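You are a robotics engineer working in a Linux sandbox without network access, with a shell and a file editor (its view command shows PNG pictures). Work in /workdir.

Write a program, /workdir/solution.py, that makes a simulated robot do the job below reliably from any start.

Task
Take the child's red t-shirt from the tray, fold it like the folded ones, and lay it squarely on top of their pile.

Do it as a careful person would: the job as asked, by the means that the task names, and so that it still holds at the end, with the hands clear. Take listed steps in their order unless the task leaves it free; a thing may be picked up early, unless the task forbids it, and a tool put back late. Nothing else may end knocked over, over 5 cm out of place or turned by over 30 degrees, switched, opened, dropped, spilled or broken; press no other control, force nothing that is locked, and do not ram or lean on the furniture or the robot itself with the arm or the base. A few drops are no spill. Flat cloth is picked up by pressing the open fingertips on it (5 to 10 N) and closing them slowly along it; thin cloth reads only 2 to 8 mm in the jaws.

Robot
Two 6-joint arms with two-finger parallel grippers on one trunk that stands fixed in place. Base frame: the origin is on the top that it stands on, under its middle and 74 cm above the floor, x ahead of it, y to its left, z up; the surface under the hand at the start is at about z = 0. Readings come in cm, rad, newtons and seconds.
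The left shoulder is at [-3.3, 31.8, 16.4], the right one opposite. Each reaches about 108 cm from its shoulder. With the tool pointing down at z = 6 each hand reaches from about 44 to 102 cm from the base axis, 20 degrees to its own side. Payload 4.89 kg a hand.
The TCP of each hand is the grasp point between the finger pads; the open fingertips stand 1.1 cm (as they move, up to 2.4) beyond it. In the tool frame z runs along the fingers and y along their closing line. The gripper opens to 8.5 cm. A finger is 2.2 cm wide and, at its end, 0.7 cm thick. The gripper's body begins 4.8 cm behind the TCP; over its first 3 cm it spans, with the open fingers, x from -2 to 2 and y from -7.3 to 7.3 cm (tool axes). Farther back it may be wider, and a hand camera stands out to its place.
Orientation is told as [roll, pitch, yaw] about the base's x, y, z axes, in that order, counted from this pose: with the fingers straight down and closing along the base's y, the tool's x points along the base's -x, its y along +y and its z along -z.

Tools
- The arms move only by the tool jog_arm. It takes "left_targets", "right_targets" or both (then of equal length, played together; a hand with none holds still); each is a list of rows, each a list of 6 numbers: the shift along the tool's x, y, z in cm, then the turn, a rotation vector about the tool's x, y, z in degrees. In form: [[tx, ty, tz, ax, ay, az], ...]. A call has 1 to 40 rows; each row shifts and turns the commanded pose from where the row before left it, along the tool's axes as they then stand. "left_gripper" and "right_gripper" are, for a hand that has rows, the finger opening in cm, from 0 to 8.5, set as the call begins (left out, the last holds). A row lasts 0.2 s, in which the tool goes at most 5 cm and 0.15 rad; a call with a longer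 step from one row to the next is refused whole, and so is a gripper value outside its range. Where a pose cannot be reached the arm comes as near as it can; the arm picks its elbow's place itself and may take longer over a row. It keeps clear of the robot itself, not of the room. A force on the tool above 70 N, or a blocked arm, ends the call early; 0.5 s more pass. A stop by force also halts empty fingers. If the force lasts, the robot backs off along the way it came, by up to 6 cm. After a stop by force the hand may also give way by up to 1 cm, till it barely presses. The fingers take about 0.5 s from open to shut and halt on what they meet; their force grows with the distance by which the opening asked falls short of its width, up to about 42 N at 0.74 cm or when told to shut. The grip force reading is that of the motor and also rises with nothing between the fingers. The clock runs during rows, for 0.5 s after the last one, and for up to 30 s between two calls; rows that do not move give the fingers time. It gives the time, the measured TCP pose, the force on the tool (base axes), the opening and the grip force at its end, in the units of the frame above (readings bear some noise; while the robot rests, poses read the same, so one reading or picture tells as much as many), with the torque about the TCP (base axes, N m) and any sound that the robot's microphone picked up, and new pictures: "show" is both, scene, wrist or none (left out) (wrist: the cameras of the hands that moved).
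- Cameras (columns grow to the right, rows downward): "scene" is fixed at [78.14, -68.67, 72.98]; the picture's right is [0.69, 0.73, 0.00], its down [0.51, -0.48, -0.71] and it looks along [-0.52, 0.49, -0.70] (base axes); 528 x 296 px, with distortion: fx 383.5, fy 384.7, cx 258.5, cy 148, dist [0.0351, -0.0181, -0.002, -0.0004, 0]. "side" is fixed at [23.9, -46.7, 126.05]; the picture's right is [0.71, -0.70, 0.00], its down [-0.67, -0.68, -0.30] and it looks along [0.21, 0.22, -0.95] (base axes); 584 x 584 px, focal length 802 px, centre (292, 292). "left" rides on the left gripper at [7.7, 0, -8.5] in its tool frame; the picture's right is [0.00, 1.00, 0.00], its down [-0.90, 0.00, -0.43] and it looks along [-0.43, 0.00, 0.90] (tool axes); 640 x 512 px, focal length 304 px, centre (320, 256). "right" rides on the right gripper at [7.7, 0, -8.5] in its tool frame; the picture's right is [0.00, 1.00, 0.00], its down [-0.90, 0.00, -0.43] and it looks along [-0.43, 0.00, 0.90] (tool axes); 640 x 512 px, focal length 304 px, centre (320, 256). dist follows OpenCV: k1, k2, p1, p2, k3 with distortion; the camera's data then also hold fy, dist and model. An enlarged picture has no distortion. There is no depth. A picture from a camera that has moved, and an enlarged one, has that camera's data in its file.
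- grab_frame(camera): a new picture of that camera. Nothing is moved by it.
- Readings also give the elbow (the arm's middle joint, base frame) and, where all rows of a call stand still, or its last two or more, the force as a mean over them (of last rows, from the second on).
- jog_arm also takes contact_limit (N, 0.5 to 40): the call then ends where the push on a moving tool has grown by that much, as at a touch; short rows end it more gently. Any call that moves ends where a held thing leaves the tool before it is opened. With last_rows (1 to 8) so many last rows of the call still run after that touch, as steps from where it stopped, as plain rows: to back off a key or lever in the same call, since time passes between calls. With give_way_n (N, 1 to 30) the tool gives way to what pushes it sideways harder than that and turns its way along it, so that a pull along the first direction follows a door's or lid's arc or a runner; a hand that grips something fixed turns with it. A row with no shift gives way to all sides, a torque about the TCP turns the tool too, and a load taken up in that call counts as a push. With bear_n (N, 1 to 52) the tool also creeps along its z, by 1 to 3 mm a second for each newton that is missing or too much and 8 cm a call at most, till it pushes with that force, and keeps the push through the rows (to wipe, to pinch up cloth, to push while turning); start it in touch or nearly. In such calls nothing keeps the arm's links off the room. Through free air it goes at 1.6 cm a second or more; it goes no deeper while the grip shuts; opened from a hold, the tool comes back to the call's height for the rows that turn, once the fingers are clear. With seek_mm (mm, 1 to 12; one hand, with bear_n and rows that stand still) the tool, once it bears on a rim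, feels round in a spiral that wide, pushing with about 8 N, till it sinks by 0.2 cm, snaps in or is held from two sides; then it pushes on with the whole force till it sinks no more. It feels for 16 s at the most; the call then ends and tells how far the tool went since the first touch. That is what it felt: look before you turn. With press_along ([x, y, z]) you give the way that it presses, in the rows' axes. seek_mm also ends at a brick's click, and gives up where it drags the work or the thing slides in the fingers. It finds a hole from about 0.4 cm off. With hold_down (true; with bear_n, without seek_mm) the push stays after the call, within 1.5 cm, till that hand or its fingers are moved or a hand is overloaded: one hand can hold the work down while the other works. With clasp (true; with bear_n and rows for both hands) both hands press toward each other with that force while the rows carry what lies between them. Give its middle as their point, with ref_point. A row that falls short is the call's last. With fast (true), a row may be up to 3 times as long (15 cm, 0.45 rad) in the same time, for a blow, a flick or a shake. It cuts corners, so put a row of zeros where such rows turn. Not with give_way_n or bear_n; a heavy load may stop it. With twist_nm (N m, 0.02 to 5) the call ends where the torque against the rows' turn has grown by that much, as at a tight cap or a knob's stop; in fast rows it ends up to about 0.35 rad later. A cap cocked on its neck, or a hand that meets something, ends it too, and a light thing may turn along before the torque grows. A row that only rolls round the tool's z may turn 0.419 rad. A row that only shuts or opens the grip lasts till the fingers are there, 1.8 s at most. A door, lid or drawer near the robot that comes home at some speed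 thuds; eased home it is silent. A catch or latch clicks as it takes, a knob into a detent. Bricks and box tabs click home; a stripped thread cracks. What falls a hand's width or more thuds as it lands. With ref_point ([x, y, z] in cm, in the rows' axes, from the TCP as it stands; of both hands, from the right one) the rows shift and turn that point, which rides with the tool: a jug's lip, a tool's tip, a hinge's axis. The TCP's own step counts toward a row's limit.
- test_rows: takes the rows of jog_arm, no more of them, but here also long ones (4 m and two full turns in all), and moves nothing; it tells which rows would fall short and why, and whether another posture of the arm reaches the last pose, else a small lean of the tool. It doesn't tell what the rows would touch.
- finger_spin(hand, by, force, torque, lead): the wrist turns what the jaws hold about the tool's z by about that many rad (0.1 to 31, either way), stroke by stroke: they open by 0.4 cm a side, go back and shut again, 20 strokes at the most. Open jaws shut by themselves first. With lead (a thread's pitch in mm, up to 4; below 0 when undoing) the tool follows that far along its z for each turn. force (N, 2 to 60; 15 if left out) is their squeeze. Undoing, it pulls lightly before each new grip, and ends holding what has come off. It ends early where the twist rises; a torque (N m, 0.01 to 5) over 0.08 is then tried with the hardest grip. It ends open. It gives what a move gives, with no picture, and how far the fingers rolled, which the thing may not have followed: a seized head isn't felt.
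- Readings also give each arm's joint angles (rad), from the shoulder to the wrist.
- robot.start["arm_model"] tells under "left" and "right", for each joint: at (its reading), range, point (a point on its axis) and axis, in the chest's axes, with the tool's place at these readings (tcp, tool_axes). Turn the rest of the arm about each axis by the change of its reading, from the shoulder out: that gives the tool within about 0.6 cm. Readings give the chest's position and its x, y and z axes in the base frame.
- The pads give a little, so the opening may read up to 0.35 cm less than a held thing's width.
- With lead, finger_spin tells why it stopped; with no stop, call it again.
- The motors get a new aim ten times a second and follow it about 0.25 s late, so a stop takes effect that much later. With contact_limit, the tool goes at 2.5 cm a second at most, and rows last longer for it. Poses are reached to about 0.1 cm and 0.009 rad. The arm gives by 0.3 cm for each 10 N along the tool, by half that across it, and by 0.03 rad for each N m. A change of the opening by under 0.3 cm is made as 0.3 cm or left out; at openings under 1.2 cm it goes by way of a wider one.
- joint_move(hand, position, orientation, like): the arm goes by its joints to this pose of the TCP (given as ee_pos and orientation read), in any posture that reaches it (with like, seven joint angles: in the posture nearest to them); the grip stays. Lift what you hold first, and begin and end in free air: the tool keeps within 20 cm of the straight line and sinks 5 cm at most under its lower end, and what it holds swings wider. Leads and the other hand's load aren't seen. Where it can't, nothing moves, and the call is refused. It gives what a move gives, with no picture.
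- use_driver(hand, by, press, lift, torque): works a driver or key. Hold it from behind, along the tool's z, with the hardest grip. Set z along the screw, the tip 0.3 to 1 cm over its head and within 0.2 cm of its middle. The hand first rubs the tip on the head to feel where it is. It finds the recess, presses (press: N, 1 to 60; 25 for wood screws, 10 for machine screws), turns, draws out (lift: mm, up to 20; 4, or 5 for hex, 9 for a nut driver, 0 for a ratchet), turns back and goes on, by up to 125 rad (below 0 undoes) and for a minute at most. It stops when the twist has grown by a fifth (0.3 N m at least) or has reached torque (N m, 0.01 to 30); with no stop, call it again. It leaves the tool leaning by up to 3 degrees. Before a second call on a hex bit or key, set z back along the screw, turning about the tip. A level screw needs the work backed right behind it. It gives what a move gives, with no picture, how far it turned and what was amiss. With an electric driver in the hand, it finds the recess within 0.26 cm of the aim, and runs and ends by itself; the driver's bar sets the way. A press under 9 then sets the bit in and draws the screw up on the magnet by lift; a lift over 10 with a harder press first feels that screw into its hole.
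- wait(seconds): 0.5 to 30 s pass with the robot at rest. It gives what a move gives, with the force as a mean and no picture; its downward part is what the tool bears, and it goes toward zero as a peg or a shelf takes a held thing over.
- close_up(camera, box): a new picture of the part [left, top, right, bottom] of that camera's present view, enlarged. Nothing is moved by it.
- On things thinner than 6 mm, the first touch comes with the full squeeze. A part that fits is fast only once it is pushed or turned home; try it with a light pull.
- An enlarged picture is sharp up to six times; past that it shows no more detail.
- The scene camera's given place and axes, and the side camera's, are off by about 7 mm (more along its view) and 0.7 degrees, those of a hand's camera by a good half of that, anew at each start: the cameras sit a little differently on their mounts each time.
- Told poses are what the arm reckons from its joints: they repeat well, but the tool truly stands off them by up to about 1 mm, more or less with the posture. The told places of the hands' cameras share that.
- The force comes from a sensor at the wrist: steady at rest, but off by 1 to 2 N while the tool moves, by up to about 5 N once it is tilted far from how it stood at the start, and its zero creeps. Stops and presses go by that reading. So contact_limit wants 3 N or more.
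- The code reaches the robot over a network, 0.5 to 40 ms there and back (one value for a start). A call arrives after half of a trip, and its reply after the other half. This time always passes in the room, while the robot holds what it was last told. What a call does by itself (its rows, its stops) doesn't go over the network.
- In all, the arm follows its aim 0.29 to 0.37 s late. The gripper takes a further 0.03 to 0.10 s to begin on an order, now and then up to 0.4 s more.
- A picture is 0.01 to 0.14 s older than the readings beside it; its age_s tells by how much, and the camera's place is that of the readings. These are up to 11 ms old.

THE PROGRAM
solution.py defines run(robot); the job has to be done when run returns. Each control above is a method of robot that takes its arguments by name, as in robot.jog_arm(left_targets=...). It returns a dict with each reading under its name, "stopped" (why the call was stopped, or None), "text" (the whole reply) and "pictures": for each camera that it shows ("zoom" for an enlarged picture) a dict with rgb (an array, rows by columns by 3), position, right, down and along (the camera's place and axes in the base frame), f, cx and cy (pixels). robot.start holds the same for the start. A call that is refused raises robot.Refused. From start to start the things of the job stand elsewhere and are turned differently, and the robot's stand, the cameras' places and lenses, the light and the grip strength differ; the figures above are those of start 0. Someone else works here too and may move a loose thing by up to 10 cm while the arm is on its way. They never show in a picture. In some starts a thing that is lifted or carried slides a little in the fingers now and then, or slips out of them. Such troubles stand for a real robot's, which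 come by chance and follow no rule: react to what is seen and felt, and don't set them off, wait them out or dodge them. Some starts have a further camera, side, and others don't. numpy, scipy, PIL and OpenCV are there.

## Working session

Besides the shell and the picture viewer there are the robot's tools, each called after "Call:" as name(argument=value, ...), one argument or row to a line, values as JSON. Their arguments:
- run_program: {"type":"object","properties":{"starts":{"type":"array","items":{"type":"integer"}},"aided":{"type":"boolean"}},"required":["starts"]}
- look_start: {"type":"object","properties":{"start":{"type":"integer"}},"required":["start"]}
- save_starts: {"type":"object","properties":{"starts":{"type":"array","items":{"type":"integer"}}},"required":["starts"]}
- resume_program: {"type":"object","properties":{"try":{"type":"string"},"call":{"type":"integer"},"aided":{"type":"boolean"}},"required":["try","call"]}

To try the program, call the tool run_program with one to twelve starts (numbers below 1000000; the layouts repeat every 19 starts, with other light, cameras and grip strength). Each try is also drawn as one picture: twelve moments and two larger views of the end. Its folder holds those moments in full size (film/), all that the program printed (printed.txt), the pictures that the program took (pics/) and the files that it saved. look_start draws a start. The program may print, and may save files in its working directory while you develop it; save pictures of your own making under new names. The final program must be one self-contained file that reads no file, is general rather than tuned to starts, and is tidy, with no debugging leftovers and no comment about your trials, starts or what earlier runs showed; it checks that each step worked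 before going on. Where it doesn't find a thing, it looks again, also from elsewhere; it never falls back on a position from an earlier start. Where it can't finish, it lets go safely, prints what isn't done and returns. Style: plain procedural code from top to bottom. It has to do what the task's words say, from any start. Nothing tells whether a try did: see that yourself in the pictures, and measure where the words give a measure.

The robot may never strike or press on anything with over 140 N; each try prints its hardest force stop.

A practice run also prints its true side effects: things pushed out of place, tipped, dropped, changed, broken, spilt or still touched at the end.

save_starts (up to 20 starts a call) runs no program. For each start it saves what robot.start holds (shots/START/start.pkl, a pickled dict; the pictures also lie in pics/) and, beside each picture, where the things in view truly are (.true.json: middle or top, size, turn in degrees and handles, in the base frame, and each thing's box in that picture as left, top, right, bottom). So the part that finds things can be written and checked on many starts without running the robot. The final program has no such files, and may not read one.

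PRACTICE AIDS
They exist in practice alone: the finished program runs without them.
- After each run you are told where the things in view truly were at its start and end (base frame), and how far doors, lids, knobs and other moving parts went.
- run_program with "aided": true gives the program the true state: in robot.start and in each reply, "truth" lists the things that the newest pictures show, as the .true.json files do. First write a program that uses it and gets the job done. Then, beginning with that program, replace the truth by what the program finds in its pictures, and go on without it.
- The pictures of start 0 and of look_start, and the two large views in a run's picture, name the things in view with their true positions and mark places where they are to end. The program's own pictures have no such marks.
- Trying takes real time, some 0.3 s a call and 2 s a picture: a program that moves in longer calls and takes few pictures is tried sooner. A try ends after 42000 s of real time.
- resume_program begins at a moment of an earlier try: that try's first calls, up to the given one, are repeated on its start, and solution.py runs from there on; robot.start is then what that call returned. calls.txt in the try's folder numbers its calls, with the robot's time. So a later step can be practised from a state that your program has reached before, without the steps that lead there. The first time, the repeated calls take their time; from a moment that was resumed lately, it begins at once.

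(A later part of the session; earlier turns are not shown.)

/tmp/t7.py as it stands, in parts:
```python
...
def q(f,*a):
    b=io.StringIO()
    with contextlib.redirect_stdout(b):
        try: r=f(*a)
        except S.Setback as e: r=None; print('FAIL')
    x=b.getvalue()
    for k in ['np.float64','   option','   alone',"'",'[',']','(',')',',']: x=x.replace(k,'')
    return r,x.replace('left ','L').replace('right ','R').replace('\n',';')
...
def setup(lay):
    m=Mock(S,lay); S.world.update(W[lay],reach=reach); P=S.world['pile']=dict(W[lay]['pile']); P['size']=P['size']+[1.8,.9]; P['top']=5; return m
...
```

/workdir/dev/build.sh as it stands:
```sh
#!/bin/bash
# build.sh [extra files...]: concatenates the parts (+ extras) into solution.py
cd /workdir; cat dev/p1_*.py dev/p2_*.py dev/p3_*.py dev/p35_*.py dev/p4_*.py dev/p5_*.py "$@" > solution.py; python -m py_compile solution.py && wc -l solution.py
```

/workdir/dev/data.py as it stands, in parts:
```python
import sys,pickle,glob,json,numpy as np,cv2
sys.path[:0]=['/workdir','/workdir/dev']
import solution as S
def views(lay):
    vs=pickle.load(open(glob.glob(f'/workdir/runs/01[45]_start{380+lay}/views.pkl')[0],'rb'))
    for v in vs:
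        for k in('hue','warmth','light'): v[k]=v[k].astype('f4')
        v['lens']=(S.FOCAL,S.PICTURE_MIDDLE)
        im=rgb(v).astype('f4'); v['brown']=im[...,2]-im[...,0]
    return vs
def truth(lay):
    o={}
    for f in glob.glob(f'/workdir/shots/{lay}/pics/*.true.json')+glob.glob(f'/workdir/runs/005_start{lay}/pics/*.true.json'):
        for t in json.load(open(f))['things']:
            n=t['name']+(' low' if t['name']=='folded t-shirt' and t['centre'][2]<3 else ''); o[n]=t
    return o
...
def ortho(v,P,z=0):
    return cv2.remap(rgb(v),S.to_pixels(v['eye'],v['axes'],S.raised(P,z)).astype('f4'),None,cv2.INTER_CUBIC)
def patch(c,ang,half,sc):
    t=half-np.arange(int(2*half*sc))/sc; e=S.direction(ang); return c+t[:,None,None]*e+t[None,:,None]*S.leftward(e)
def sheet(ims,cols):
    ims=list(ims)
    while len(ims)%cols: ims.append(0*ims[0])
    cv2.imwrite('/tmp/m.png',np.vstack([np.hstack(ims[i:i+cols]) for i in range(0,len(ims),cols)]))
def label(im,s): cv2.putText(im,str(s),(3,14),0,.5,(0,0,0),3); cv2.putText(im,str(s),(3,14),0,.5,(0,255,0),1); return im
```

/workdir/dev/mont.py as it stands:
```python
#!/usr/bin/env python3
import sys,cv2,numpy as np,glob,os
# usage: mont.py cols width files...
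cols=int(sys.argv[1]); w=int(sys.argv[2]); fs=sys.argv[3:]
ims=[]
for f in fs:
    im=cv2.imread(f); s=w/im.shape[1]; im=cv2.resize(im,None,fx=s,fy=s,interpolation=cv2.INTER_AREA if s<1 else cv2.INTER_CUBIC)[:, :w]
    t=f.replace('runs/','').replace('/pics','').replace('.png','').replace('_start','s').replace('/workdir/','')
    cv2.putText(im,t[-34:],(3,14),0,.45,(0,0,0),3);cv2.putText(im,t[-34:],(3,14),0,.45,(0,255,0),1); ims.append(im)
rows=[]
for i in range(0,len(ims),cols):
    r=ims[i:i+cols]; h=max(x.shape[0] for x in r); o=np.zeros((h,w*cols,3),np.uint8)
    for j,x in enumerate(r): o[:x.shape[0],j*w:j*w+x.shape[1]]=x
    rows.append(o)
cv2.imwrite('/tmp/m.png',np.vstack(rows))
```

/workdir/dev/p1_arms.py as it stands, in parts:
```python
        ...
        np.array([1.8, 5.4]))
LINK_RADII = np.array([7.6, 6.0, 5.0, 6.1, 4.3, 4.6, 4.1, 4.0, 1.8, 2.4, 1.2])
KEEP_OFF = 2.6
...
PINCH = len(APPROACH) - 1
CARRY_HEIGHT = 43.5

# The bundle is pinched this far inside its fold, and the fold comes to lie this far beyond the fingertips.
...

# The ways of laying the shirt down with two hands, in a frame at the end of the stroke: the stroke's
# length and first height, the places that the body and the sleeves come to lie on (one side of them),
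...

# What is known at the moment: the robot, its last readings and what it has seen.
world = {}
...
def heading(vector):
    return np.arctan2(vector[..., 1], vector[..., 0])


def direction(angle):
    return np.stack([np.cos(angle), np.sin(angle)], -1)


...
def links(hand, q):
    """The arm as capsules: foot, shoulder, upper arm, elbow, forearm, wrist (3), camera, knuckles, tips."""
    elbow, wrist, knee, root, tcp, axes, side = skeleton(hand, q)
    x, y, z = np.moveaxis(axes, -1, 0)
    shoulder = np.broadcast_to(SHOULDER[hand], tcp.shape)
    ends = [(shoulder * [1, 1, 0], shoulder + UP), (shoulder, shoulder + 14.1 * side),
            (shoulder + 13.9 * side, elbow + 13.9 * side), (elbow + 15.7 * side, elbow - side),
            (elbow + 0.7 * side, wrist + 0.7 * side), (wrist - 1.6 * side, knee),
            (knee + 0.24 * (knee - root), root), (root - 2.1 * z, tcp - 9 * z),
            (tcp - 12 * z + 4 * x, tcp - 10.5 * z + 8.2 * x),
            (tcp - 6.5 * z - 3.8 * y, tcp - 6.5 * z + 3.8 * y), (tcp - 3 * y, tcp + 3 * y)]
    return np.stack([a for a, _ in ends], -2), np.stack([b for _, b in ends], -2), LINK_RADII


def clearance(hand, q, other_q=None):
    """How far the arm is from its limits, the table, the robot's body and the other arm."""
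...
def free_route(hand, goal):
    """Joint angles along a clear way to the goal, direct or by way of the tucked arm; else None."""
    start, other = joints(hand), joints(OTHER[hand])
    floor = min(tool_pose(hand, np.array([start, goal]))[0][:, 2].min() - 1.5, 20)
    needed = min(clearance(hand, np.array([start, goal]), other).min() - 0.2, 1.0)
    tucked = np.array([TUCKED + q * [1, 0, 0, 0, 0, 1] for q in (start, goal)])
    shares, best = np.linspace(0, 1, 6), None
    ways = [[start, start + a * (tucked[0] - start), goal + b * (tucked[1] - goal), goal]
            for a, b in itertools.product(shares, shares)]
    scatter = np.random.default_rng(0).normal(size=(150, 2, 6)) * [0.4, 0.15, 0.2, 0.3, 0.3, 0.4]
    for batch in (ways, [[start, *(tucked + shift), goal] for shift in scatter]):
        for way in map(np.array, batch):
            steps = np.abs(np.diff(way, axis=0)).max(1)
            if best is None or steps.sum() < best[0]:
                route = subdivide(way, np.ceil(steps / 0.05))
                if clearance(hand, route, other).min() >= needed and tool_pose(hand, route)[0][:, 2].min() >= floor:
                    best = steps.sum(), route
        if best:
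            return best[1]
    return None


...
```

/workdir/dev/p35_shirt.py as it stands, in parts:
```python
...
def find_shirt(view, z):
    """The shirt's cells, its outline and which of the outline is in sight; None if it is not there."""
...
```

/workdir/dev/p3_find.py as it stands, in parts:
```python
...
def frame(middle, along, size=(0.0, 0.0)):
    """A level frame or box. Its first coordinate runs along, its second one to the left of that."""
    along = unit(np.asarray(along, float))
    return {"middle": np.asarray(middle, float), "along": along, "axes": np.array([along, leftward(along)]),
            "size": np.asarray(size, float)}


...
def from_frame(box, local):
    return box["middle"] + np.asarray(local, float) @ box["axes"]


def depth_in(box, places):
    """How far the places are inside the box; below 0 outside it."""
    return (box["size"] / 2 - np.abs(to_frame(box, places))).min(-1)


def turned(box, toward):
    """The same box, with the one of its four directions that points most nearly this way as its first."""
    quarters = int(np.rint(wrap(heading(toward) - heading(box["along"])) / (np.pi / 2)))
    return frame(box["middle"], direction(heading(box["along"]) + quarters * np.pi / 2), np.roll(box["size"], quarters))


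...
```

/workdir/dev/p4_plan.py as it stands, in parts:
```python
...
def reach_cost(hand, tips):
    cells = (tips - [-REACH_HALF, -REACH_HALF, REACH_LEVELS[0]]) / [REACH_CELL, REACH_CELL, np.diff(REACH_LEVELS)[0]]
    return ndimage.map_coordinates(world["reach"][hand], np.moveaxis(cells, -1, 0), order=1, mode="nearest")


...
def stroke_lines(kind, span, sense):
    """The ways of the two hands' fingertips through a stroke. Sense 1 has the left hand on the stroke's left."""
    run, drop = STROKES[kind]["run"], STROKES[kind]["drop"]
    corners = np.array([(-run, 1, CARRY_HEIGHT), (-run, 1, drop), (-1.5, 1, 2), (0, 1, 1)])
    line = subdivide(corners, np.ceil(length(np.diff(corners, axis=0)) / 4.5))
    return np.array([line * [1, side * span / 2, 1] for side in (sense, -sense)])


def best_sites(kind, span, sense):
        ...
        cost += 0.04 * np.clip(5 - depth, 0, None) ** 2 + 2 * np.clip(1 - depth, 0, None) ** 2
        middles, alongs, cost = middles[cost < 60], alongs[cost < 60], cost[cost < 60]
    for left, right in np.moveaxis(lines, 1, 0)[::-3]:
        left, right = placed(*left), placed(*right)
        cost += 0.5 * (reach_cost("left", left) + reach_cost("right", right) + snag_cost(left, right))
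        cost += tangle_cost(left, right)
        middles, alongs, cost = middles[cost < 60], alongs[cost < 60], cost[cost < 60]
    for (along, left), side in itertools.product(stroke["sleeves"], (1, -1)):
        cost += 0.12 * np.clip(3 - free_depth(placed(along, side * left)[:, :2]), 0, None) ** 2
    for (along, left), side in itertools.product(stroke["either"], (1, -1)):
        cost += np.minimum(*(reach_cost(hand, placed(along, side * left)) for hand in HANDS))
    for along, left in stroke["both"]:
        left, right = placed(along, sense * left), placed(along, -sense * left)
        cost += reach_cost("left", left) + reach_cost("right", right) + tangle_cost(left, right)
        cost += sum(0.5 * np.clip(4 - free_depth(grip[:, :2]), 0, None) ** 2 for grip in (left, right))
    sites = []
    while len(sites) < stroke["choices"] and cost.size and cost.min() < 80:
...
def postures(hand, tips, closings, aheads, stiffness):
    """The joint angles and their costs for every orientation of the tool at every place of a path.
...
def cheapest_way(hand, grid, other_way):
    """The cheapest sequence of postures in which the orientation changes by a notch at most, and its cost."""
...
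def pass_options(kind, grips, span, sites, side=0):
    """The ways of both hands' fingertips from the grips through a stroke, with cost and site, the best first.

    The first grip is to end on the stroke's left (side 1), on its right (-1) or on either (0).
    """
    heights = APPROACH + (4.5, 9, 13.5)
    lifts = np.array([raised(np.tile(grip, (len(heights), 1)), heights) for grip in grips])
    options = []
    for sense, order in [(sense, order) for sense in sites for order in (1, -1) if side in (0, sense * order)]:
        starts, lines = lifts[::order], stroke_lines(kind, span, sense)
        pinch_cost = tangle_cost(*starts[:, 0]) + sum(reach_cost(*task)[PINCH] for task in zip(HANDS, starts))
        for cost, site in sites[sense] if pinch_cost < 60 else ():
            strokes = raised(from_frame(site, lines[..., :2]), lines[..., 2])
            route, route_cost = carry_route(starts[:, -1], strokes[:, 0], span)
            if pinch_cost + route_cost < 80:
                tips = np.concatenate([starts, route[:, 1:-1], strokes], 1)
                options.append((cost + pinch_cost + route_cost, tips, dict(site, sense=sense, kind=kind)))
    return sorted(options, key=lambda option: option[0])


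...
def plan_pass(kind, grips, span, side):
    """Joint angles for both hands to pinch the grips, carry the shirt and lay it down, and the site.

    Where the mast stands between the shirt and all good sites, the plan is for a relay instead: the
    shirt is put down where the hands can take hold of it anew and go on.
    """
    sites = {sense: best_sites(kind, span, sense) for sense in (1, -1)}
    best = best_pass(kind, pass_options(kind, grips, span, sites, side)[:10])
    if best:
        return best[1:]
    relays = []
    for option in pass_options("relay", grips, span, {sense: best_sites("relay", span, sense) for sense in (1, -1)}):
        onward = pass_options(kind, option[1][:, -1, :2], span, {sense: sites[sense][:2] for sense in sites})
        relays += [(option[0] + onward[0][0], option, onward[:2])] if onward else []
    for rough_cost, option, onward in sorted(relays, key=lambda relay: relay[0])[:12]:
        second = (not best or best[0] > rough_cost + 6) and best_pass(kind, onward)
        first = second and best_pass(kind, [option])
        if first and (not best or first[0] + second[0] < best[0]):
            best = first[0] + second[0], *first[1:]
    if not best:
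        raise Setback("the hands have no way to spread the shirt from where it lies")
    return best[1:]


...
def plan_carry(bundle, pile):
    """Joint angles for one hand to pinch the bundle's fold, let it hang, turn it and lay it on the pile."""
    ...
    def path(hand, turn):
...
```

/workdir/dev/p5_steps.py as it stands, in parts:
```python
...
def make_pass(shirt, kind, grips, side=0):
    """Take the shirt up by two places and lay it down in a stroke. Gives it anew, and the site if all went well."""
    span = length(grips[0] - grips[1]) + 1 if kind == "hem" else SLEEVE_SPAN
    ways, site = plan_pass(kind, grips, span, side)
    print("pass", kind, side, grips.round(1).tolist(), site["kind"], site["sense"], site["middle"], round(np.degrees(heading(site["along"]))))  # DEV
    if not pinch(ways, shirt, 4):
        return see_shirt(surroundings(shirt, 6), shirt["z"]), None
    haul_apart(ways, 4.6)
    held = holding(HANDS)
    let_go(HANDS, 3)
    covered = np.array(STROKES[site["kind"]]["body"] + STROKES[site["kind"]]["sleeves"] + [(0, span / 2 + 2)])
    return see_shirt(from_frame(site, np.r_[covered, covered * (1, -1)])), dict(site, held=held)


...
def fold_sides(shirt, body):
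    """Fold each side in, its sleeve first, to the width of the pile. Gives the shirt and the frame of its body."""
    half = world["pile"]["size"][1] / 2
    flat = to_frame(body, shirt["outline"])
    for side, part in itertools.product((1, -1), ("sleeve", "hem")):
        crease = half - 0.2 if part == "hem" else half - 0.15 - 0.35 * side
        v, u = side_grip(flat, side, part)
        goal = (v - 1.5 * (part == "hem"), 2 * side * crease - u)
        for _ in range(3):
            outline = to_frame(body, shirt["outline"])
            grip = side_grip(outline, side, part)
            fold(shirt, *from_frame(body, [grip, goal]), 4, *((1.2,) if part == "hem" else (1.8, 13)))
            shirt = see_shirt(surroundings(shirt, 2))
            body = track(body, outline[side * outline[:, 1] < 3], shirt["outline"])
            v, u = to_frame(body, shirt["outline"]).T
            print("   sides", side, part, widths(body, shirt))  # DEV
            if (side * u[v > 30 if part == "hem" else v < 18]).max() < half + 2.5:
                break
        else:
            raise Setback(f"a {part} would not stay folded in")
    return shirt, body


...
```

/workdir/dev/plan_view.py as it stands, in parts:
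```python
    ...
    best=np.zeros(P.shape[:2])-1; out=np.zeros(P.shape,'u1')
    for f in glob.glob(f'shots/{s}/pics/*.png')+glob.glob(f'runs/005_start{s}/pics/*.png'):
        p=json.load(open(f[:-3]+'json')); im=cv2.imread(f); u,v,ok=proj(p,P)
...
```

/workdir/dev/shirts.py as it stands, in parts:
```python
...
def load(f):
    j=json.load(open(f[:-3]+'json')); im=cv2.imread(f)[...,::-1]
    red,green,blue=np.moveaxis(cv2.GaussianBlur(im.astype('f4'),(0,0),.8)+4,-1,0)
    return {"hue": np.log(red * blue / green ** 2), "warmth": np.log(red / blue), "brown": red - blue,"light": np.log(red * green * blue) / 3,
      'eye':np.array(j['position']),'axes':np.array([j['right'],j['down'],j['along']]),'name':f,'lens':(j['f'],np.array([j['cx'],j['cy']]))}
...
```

```bash
cd /workdir && export OMP_NUM_THREADS=1 && cat > dev/show.py <<'E'
#!/usr/bin/env python3
# show.py cols px_per_cm half run_dir... : orthophotos of all high looks at the shirt (skips the survey and hover pictures)
import sys; sys.path.insert(0,'/workdir/dev')
from data import *; from shirts import load
cols,sc,half=int(sys.argv[1]),float(sys.argv[2]),float(sys.argv[3]); ims=[]
for r in sys.argv[4:]:
    r,_,sl=r.partition(':'); r=glob.glob('/workdir/runs/'+r.replace('_','_start'))[0]; st=pickle.load(open(r+'/state.pkl','rb')); S.world['table']=st['table']
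    fs=[f for f in sorted(glob.glob(r+'/pics/*.png'),key=lambda f:int(f.split('/')[-1].split('_')[0])) if '/000_' not in f]; got=[]
    for f,m in zip(fs,st['views']):
        v=dict(load(f),**{k:m[k] for k in('hand','q','other_q')})
        if v['eye'][2]<44 or 'zoom' in f: continue
        s=S.find_shirt(v,.5)
        if not s or s['clear'].mean()<.85: continue
        c=(s['outline'].min(0)+s['outline'].max(0))/2
        if S.depth_in(st['tray'],c)>0 or abs(v['axes'][2,2])<.6: continue
        got.append(label(ortho(v,patch(c,0,half,sc),.5),r.split('start')[-1]+' '+f.split('/')[-1][:-4]+' %d,%d'%tuple(c)))
    ims+=eval('got[%s]'%sl.replace('..',':')) if sl else got
sheet(ims,cols)
E
python dev/show.py 3 8 30 016_414 016_401 016_405
```

```text
(no output)
```

View /tmp/m.png

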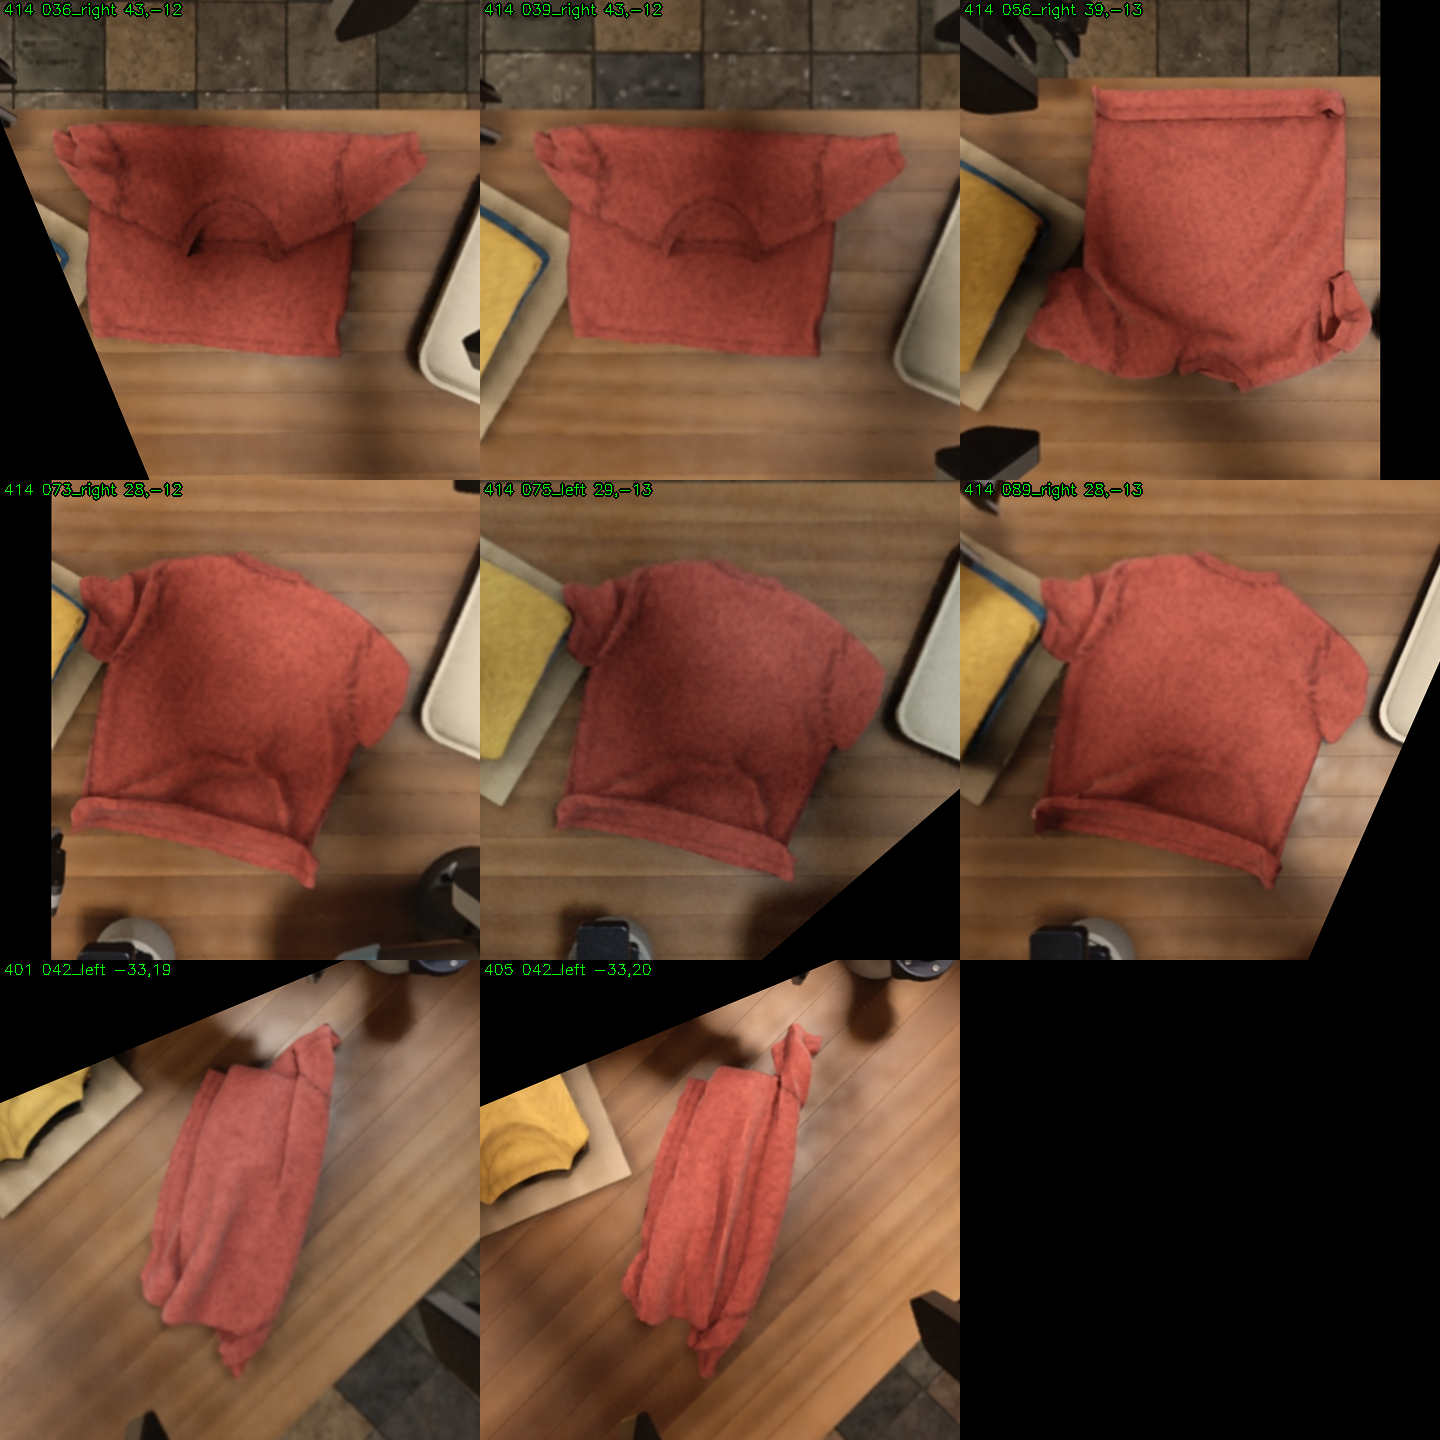

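```bash
cd /workdir && cat > dev/sub.py <<'E'
def sub(f,a,b):
    f='/workdir/dev/'+f; s=open(f).read(); assert s.count(a)==1,(f,s.count(a),a); open(f,'w').write(s.replace(a,b))
def between(f,a,b,new):
    f='/workdir/dev/'+f; s=open(f).read(); i=s.index(a); j=s.index(b,i+1) if b else len(s); open(f,'w').write(s[:i]+new+s[j:])
E
cd dev && python - <<'E'
from sub import *
f='p1_arms.py'
sub(f,'4.0, 1.8, 2.4, 1.2])','4.0, 1.9, 2.5, 1.4])')
sub(f,'(tcp - 6.5 * z - 3.8 * y, tcp - 6.5 * z + 3.8 * y), (tcp - 3 * y, tcp + 3 * y)]','(tcp - 6 * z - 5 * y, tcp - 6 * z + 5 * y), (tcp - 4.2 * y, tcp + 4.2 * y)]')
sub(f,'''    needed = min(clearance(hand, np.array([start, goal]), other).min() - 0.2, 1.0)
''','''    needed = min(clearance(hand, start, other) - 0.2, max(clearance(hand, goal, other), 0) - 0.2, 1.5)
    if clearance(hand, goal, other) < needed:
        return None
''')
between(f,'# The ways of laying the shirt down','# What is known','''# The ways of laying the shirt down with two hands, in a frame at the end of the stroke: the corners of the
# stroke (along, height), the places that the body and the sleeves come to lie on (one side of them), and
# the places that both hands, or one of them, must be able to pinch afterwards.
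STROKES = {
    "sleeves": {"way": [(-30, 42), (-30, 31.5)], "choices": 12, "both": [(-28, 14)], "either": [],
                "body": [(1, 0), (1, 8), (1, 16), (-10, 16), (-20, 16), (-30, 16), (-30, 8), (-30, 0), (-15, 0)],
                "sleeves": [(0, 22), (-5, 20)]},
    "hem": {"way": [(-41, 44), (-34, 38)], "choices": 12, "both": [], "either": [(0, 15), (-30, 18), (-30, 0), (0, 0)],
            "body": [(2, 0), (2, 8), (2, 16), (-8, 16), (-18, 16), (-28, 16), (-38, 14), (-42, 6), (-42, 0),
                     (-28, 0), (-14, 0)],
            "sleeves": [(-25, 20), (-29, 21), (-33, 21)]},
    "relay": {"way": [(-12, 42), (-12, 31.5)], "choices": 40, "both": [(0, -21)], "either": [],
              "body": [(3, 0), (3, 8), (3, 16), (-6, 16), (-14, 16), (-14, 8), (-14, 0)], "sleeves": []},
}

''')
sub(f,'CARRY_HEIGHT = 43.5\n','')
f='p4_plan.py'
sub(f,'''    run, drop = STROKES[kind]["run"], STROKES[kind]["drop"]
    corners = np.array([(-run, 1, CARRY_HEIGHT), (-run, 1, drop), (-1.5, 1, 2), (0, 1, 1)])
''','''    corners = np.insert(STROKES[kind]["way"] + [(-1.5, 2), (0, 1)], 1, 1, axis=1)
''')
sub(f,'cost += 0.12 * np.clip(3 - free_depth','cost += 0.2 * np.clip(3 - free_depth')
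sub(f,'dict(site, sense=sense, kind=kind)','dict(site, kind=kind, side=sense * order, order=order)')
sub(f,'site["kind"], site["sense"]','site["kind"], site["side"] * site["order"]')
sub(f,'''        onward = pass_options(kind, option[1][:, -1, :2], span, {sense: sites[sense][:2] for sense in sites})''',
'''        ends = option[1][::option[2]["order"], -1, :2]
        onward = pass_options(kind, ends, span, {sense: sites[sense][:2] for sense in sites}, side)''')
sub('p5_steps.py','site["kind"], site["sense"]','site["kind"], site["side"] * site["order"]')
E
cd ..; dev/build.sh; export OMP_NUM_THREADS=1; cat > /tmp/t6.py <<'E'
from t7 import *
SH=np.array([(2.4,16),(-25.5,16),(-25,20),(-31,22),(-37.5,15),(-41.6,6)]); SH=np.r_[SH,(SH*[1,-1])[::-1]]
SL=np.array([(1,23),(-10,16),(-30,15)]); SL=np.r_[SL,(SL*[1,-1])[::-1]]
def site(r): s=r[1]; return f"{s['kind']} {s['side']*s['order']} {s['middle']} {np.degrees(S.heading(s['along'])):.0f}"
def draw(lay,sites):
    im=np.full((330,330,3),255,'u1'); c=S.world['table']['middle']*[1,.4]
    px=lambda P:(165-2.1*(np.array(P)-c)[...,::-1]).astype('i4')
    box=lambda b,m=0:S.from_frame(b,np.array([(1,1),(1,-1),(-1,-1),(-1,1)])*(b['size']/2+m))
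    for P,col in[(box(S.world['table']),(0,0,0)),(box(S.world['tray']),(128,128,128)),(box(S.world['pile']),(0,180,220)),(box(S.world['pile'],2.6),(0,180,220))]+sites: cv2.polylines(im,[px(P)],True,col,1,cv2.LINE_AA)
    for p,r in(((6,42),7.6),((6,-42),7.6),((0,0),5.4)): cv2.circle(im,tuple(map(int,px(p))),int(r*2.1),(0,0,0))
    cv2.imwrite(f'/tmp/site{lay:02}.png',label(im,lay))
for lay in map(int,sys.argv[1:]):
    if not os.path.exists(f'/workdir/shots/{lay}/start.pkl'): print('no',lay); continue
    m=setup(lay); t0=time.time(); P=[]
    t=truth(lay)['wash tray']; F=S.frame(t['centre'][:2],S.direction(np.radians(t['yaw']-97)))
    r,x=q(S.plan_pass,'sleeves',S.from_frame(F,[(-6,8),(6.6,-6.9)]),42,1); o=[lay,r and site(r)]
    if r and r[1]['kind']=='relay': r,x=q(S.plan_pass,'sleeves',S.from_frame(r[1],[(0,21),(0,-21)])[::r[1]['side']],42,1); o+=[r and site(r)]
    if r:
        P+=[(S.from_frame(r[1],SL),(255,128,0))]
        t1=time.time(); r,x=q(S.plan_pass,'hem',S.from_frame(r[1],[(-28,-13.5),(-28,13.5)]),28,1); o+=[r and site(r),r and q(S.folding_cost,r[1])[1][14:],round(time.time()-t1)]
    if r: P+=[(S.from_frame(r[1],SH),(0,0,255))]
    print(*o,sep=' | ',flush=True); draw(lay,P)
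E
cd /tmp; sed -i '1s/^/import os\n/' t6.py; python t6.py 0 1 2 3 4 5 6 7 8 > o1.txt & python t6.py 9 10 11 12 13 14 15 16 17 18 > o2.txt; wait; cat o1.txt o2.txt | sed 's/\. / /g; s/  */ /g'; python /workdir/dev/mont.py 5 330 /tmp/site*.png
```

```text
1217 solution.py
Still running in the background as job /tmp/bash_jobs.1000/8d77ffcad02f (pid 5762).
```

View /tmp/m.png

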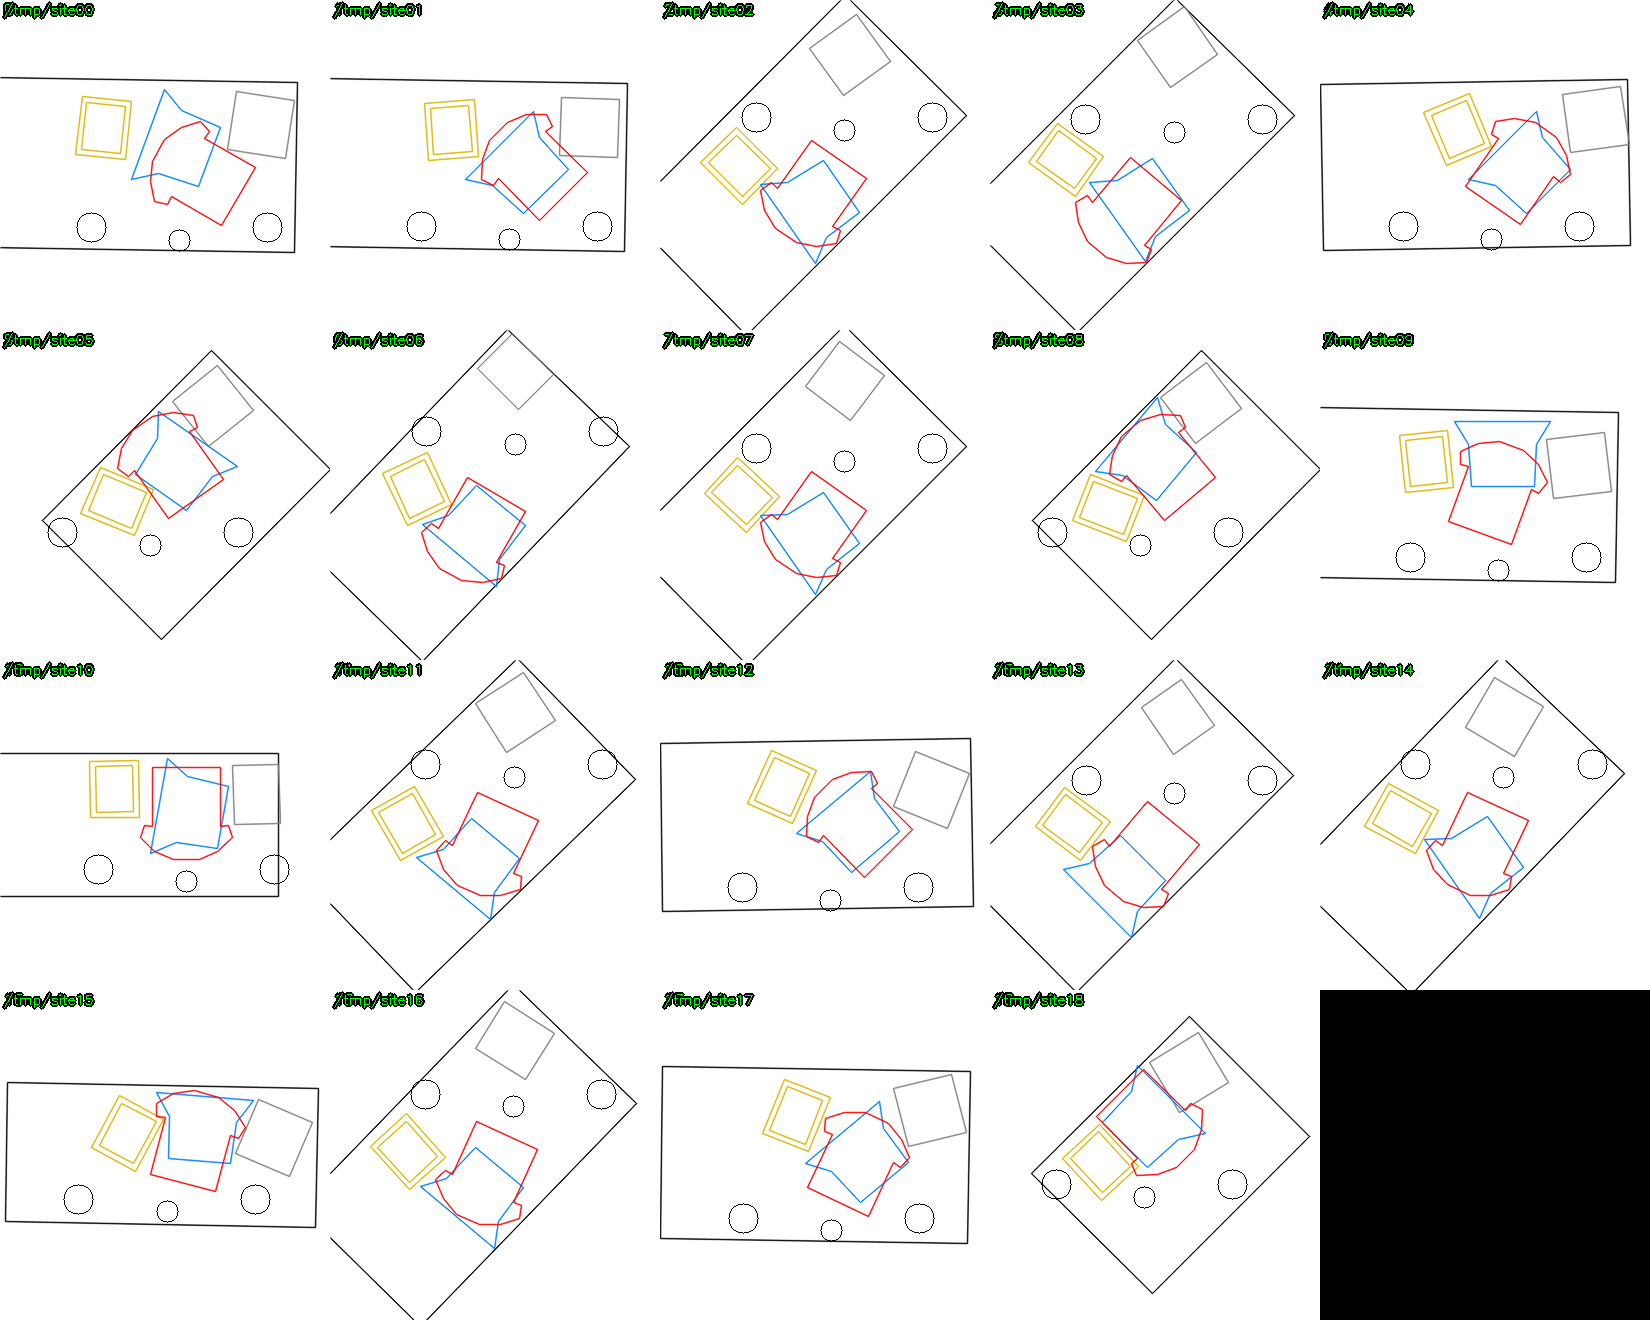

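```bash
cat /tmp/bash_jobs.1000/8d77ffcad02f/rc 2>/dev/null; cat /tmp/o1.txt /tmp/o2.txt | sed 's/\. / /g; s/  */ /g'; pgrep -af t6.py
```

```text
0
0 | sleeves 1 [50 14.] 70 | hem -1 [ 22 -26.] -120 | 1.1 1.1 1.1 1.1 2.2 0 ; | 15
1 | sleeves 1 [44 4.] 45 | hem -1 [ 22 -24.] -135 | 1.1 1.1 2.4 1.1 1.5 0 ; | 18
2 | relay -1 [-34 16.] -105 | sleeves -1 [-44 26.] 125 | hem 1 [-16 4.] -35 | 1.1 1.1 5.5 21.4 3.2 2.4; | 29
3 | relay -1 [-32 16.] -105 | sleeves -1 [-42 26.] 125 | hem 1 [-24 10.] -40 | 1.1 1.1 4.5 4.6 1.6 inf; | 50
4 | sleeves 1 [44 -6.] 45 | hem -1 [18 -2.] 145 | 3.4 1.1 1.1 1.1 1.1 0 ; | 27
5 | sleeves 1 [ 50 -22.] -35 | hem -1 [ 24 -20.] -145 | 1.1 1.1 1.1 1.1 1.1 0.5; | 24
6 | relay -1 [-34 16.] -105 | sleeves -1 [-52 26.] 140 | hem 1 [-26 10.] -30 | 1.1 1.1 4.5 5 1.1 0.6; | 45
7 | relay -1 [-32 16.] -105 | sleeves -1 [-44 26.] 125 | hem 1 [-16 4.] -35 | 1.1 1.1 5.5 21.4 3.2 inf; | 49
8 | sleeves 1 [52 6.] 50 | hem -1 [ 24 -22.] -140 | 1.1 1.1 1.1 1.1 1.1 0.6; | 16
9 | sleeves 1 [70 -2.] 0 | hem -1 [20 8.] 160 | 1.1 1.1 1.1 1.1 1.1 0 ; | 16
10 | sleeves 1 [36 12.] 80 | hem 1 [52 0.] 0 | 1.1 1.1 1.1 1.1 3.4 0 ; | 14
11 | relay -1 [-34 16.] -105 | sleeves -1 [-52 28.] 140 | hem 1 [-16 4.] -25 | 1.1 1.1 5.5 20.5 5.7 6.4; | 50
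12 | sleeves 1 [46 -2.] 40 | hem -1 [ 24 -26.] -135 | 1.1 1.1 2.2 1.1 2.1 0 ; | 15
13 | relay -1 [-34 16.] -105 | sleeves -1 [-52 36.] 135 | hem 1 [-16 2.] -40 | 1.1 1.1 9.8 19.3 11.1 inf; | 52
14 | relay -1 [-32 16.] -105 | sleeves -1 [-48 24.] 125 | hem 1 [-16 4.] -25 | 1.1 1.1 5.5 20.5 5.7 2.3; | 35
15 | sleeves 1 [ 54 -18.] -5 | hem -1 [16 -8.] 165 | 1.1 1.1 1.7 1.1 1.1 0 ; | 16
16 | relay -1 [-32 12.] -95 | sleeves -1 [-52 26.] 140 | hem 1 [-16 4.] -25 | 1.1 1.1 5.5 20.5 5.7 inf; | 50
17 | sleeves 1 [46 -6.] 40 | hem -1 [16 -4.] 155 | 1.1 1.1 1.1 1.1 1.7 0 ; | 25
18 | sleeves 1 [ 46 -12.] -45 | hem 1 [48 10.] 45 | 2.9 1.1 1.1 1.1 1.1 0.7; | 53
```

View /tmp/m.png

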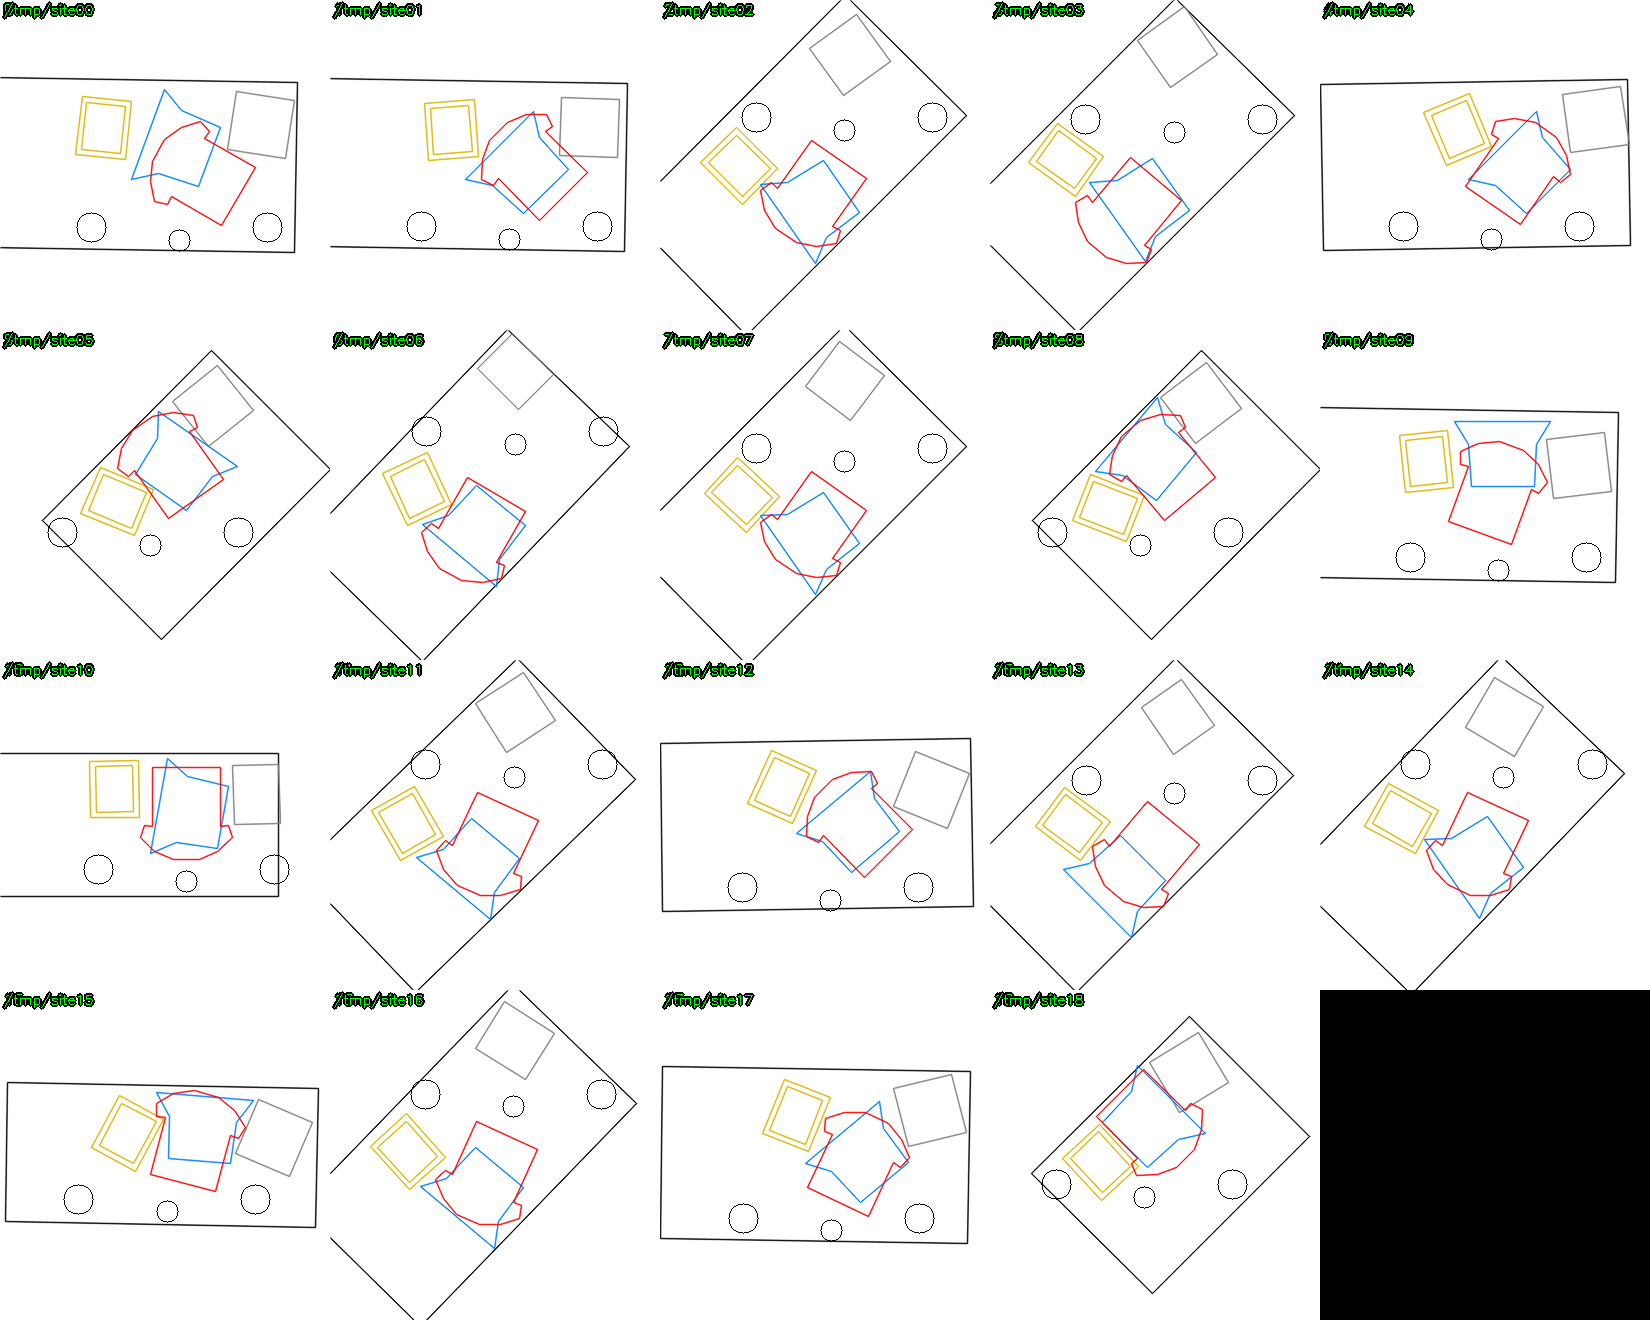

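```bash
cd /tmp && export OMP_NUM_THREADS=1 && cat > t8.py <<'E'
from t7 import *
for lay,mid,ang in((3,(-24,10),-40),(7,(-16,4),-35),(13,(-24,10),-40),(16,(-26,10),-30),(2,(-16,4),-35)):
    setup(lay); P=S.world['pile']; site=S.frame(mid,S.direction(np.radians(ang))); B=S.frame(S.from_frame(site,(-30,0)),site['along'],(24,18))
    keep=[]; real=S.plan_alone; S.plan_alone=lambda p:keep.extend(p); S.plan_carry(B,P); S.plan_carry(B,S.turned(P,-P['along'])); S.plan_alone=real
    for k,p in enumerate(keep):
        path=p('left'); G=list(S.postures('left',*path)); c,w=S.cheapest_way('left',G,itertools.repeat(S.PARKED)) if (itertools:=__import__('itertools')) else 0
        print(lay,k,round(c,1),S.reach_cost('left',path[0]).max().round(),len(G))
        if k<2 and lay in(3,16):
          for f in(0,1): print('    ',' '.join('%.0f/%.1f'%(c[f].min(),q[f].reshape(-1,6)[c[f].argmin(),5]) if np.isfinite(c[f].min()) else 'x' for q,c in G[4::2]+G[-1:]))
E
python t8.py
```

```text
3 0 4.8 3.0 28
     4/-2.7 0/-2.8 0/-2.7 0/-2.6 0/-2.8 0/2.8 0/2.7 0/2.3 0/1.9 0/2.0 0/2.2 1/2.8 1/-2.7
     0/0.2 0/0.3 0/0.4 0/0.5 0/0.3 0/-0.1 0/-0.4 0/-0.8 0/-1.2 0/-1.2 0/-1.0 2/-0.1 1/0.1
3 1 6.3 3.0 44
     4/-2.7 0/-2.8 0/-2.7 0/-2.6 0/-2.5 0/-2.1 0/-1.7 0/-1.3 0/-1.0 0/-0.6 0/-0.2 0/0.1 0/0.5 0/0.8 0/1.2 0/1.5 0/1.9 0/2.0 0/2.2 1/2.8 1/-2.7
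     0/0.2 0/0.3 0/0.4 0/0.5 0/0.7 0/1.1 0/1.4 0/1.8 0/2.2 0/2.5 0/2.6 0/-2.8 0/-2.7 0/-2.3 0/-1.9 0/-1.6 0/-1.2 0/-1.2 0/-1.0 2/-0.1 1/0.1
3 2 10.9 3.0 36
3 3 12.2 3.0 44
7 0 2.7 4.0 29
7 1 4.4 4.0 43
7 2 5.6 1.0 35
7 3 8.2 1.0 45
13 0 3.8 5.0 28
13 1 6.4 5.0 44
13 2 11.5 2.0 35
13 3 13.6 2.0 44
16 0 4.8 2.0 30
     0/-2.7 0/-2.7 0/-2.6 0/-2.5 0/-2.7 0/-2.8 0/2.7 0/2.6 0/2.2 0/1.9 0/1.9 0/2.0 1/2.0 2/2.7
     0/0.4 0/0.5 0/0.6 0/0.6 0/0.5 0/0.1 0/-0.2 0/-0.6 0/-0.9 0/-1.2 0/-1.2 0/-1.2 1/-1.2 2/-0.5
16 1 4.8 2.0 42
     0/-2.7 0/-2.7 0/-2.6 0/-2.5 0/-2.3 0/-1.9 0/-1.6 0/-1.2 0/-0.8 0/-0.4 0/-0.0 0/0.4 0/0.7 0/1.1 0/1.5 0/1.9 0/1.9 0/2.0 1/2.0 2/2.7
     0/0.4 0/0.5 0/0.6 0/0.6 0/0.8 0/1.2 0/1.6 0/2.0 0/2.3 0/2.7 0/-2.8 0/-2.8 0/-2.4 0/-2.0 0/-1.6 0/-1.2 0/-1.2 0/-1.2 1/-1.2 2/-0.5
16 2 5.0 1.0 36
16 3 6.5 1.0 46
2 0 2.4 2.0 29
2 1 3.9 2.0 43
2 2 4.7 1.0 35
2 3 5.0 1.0 45
```

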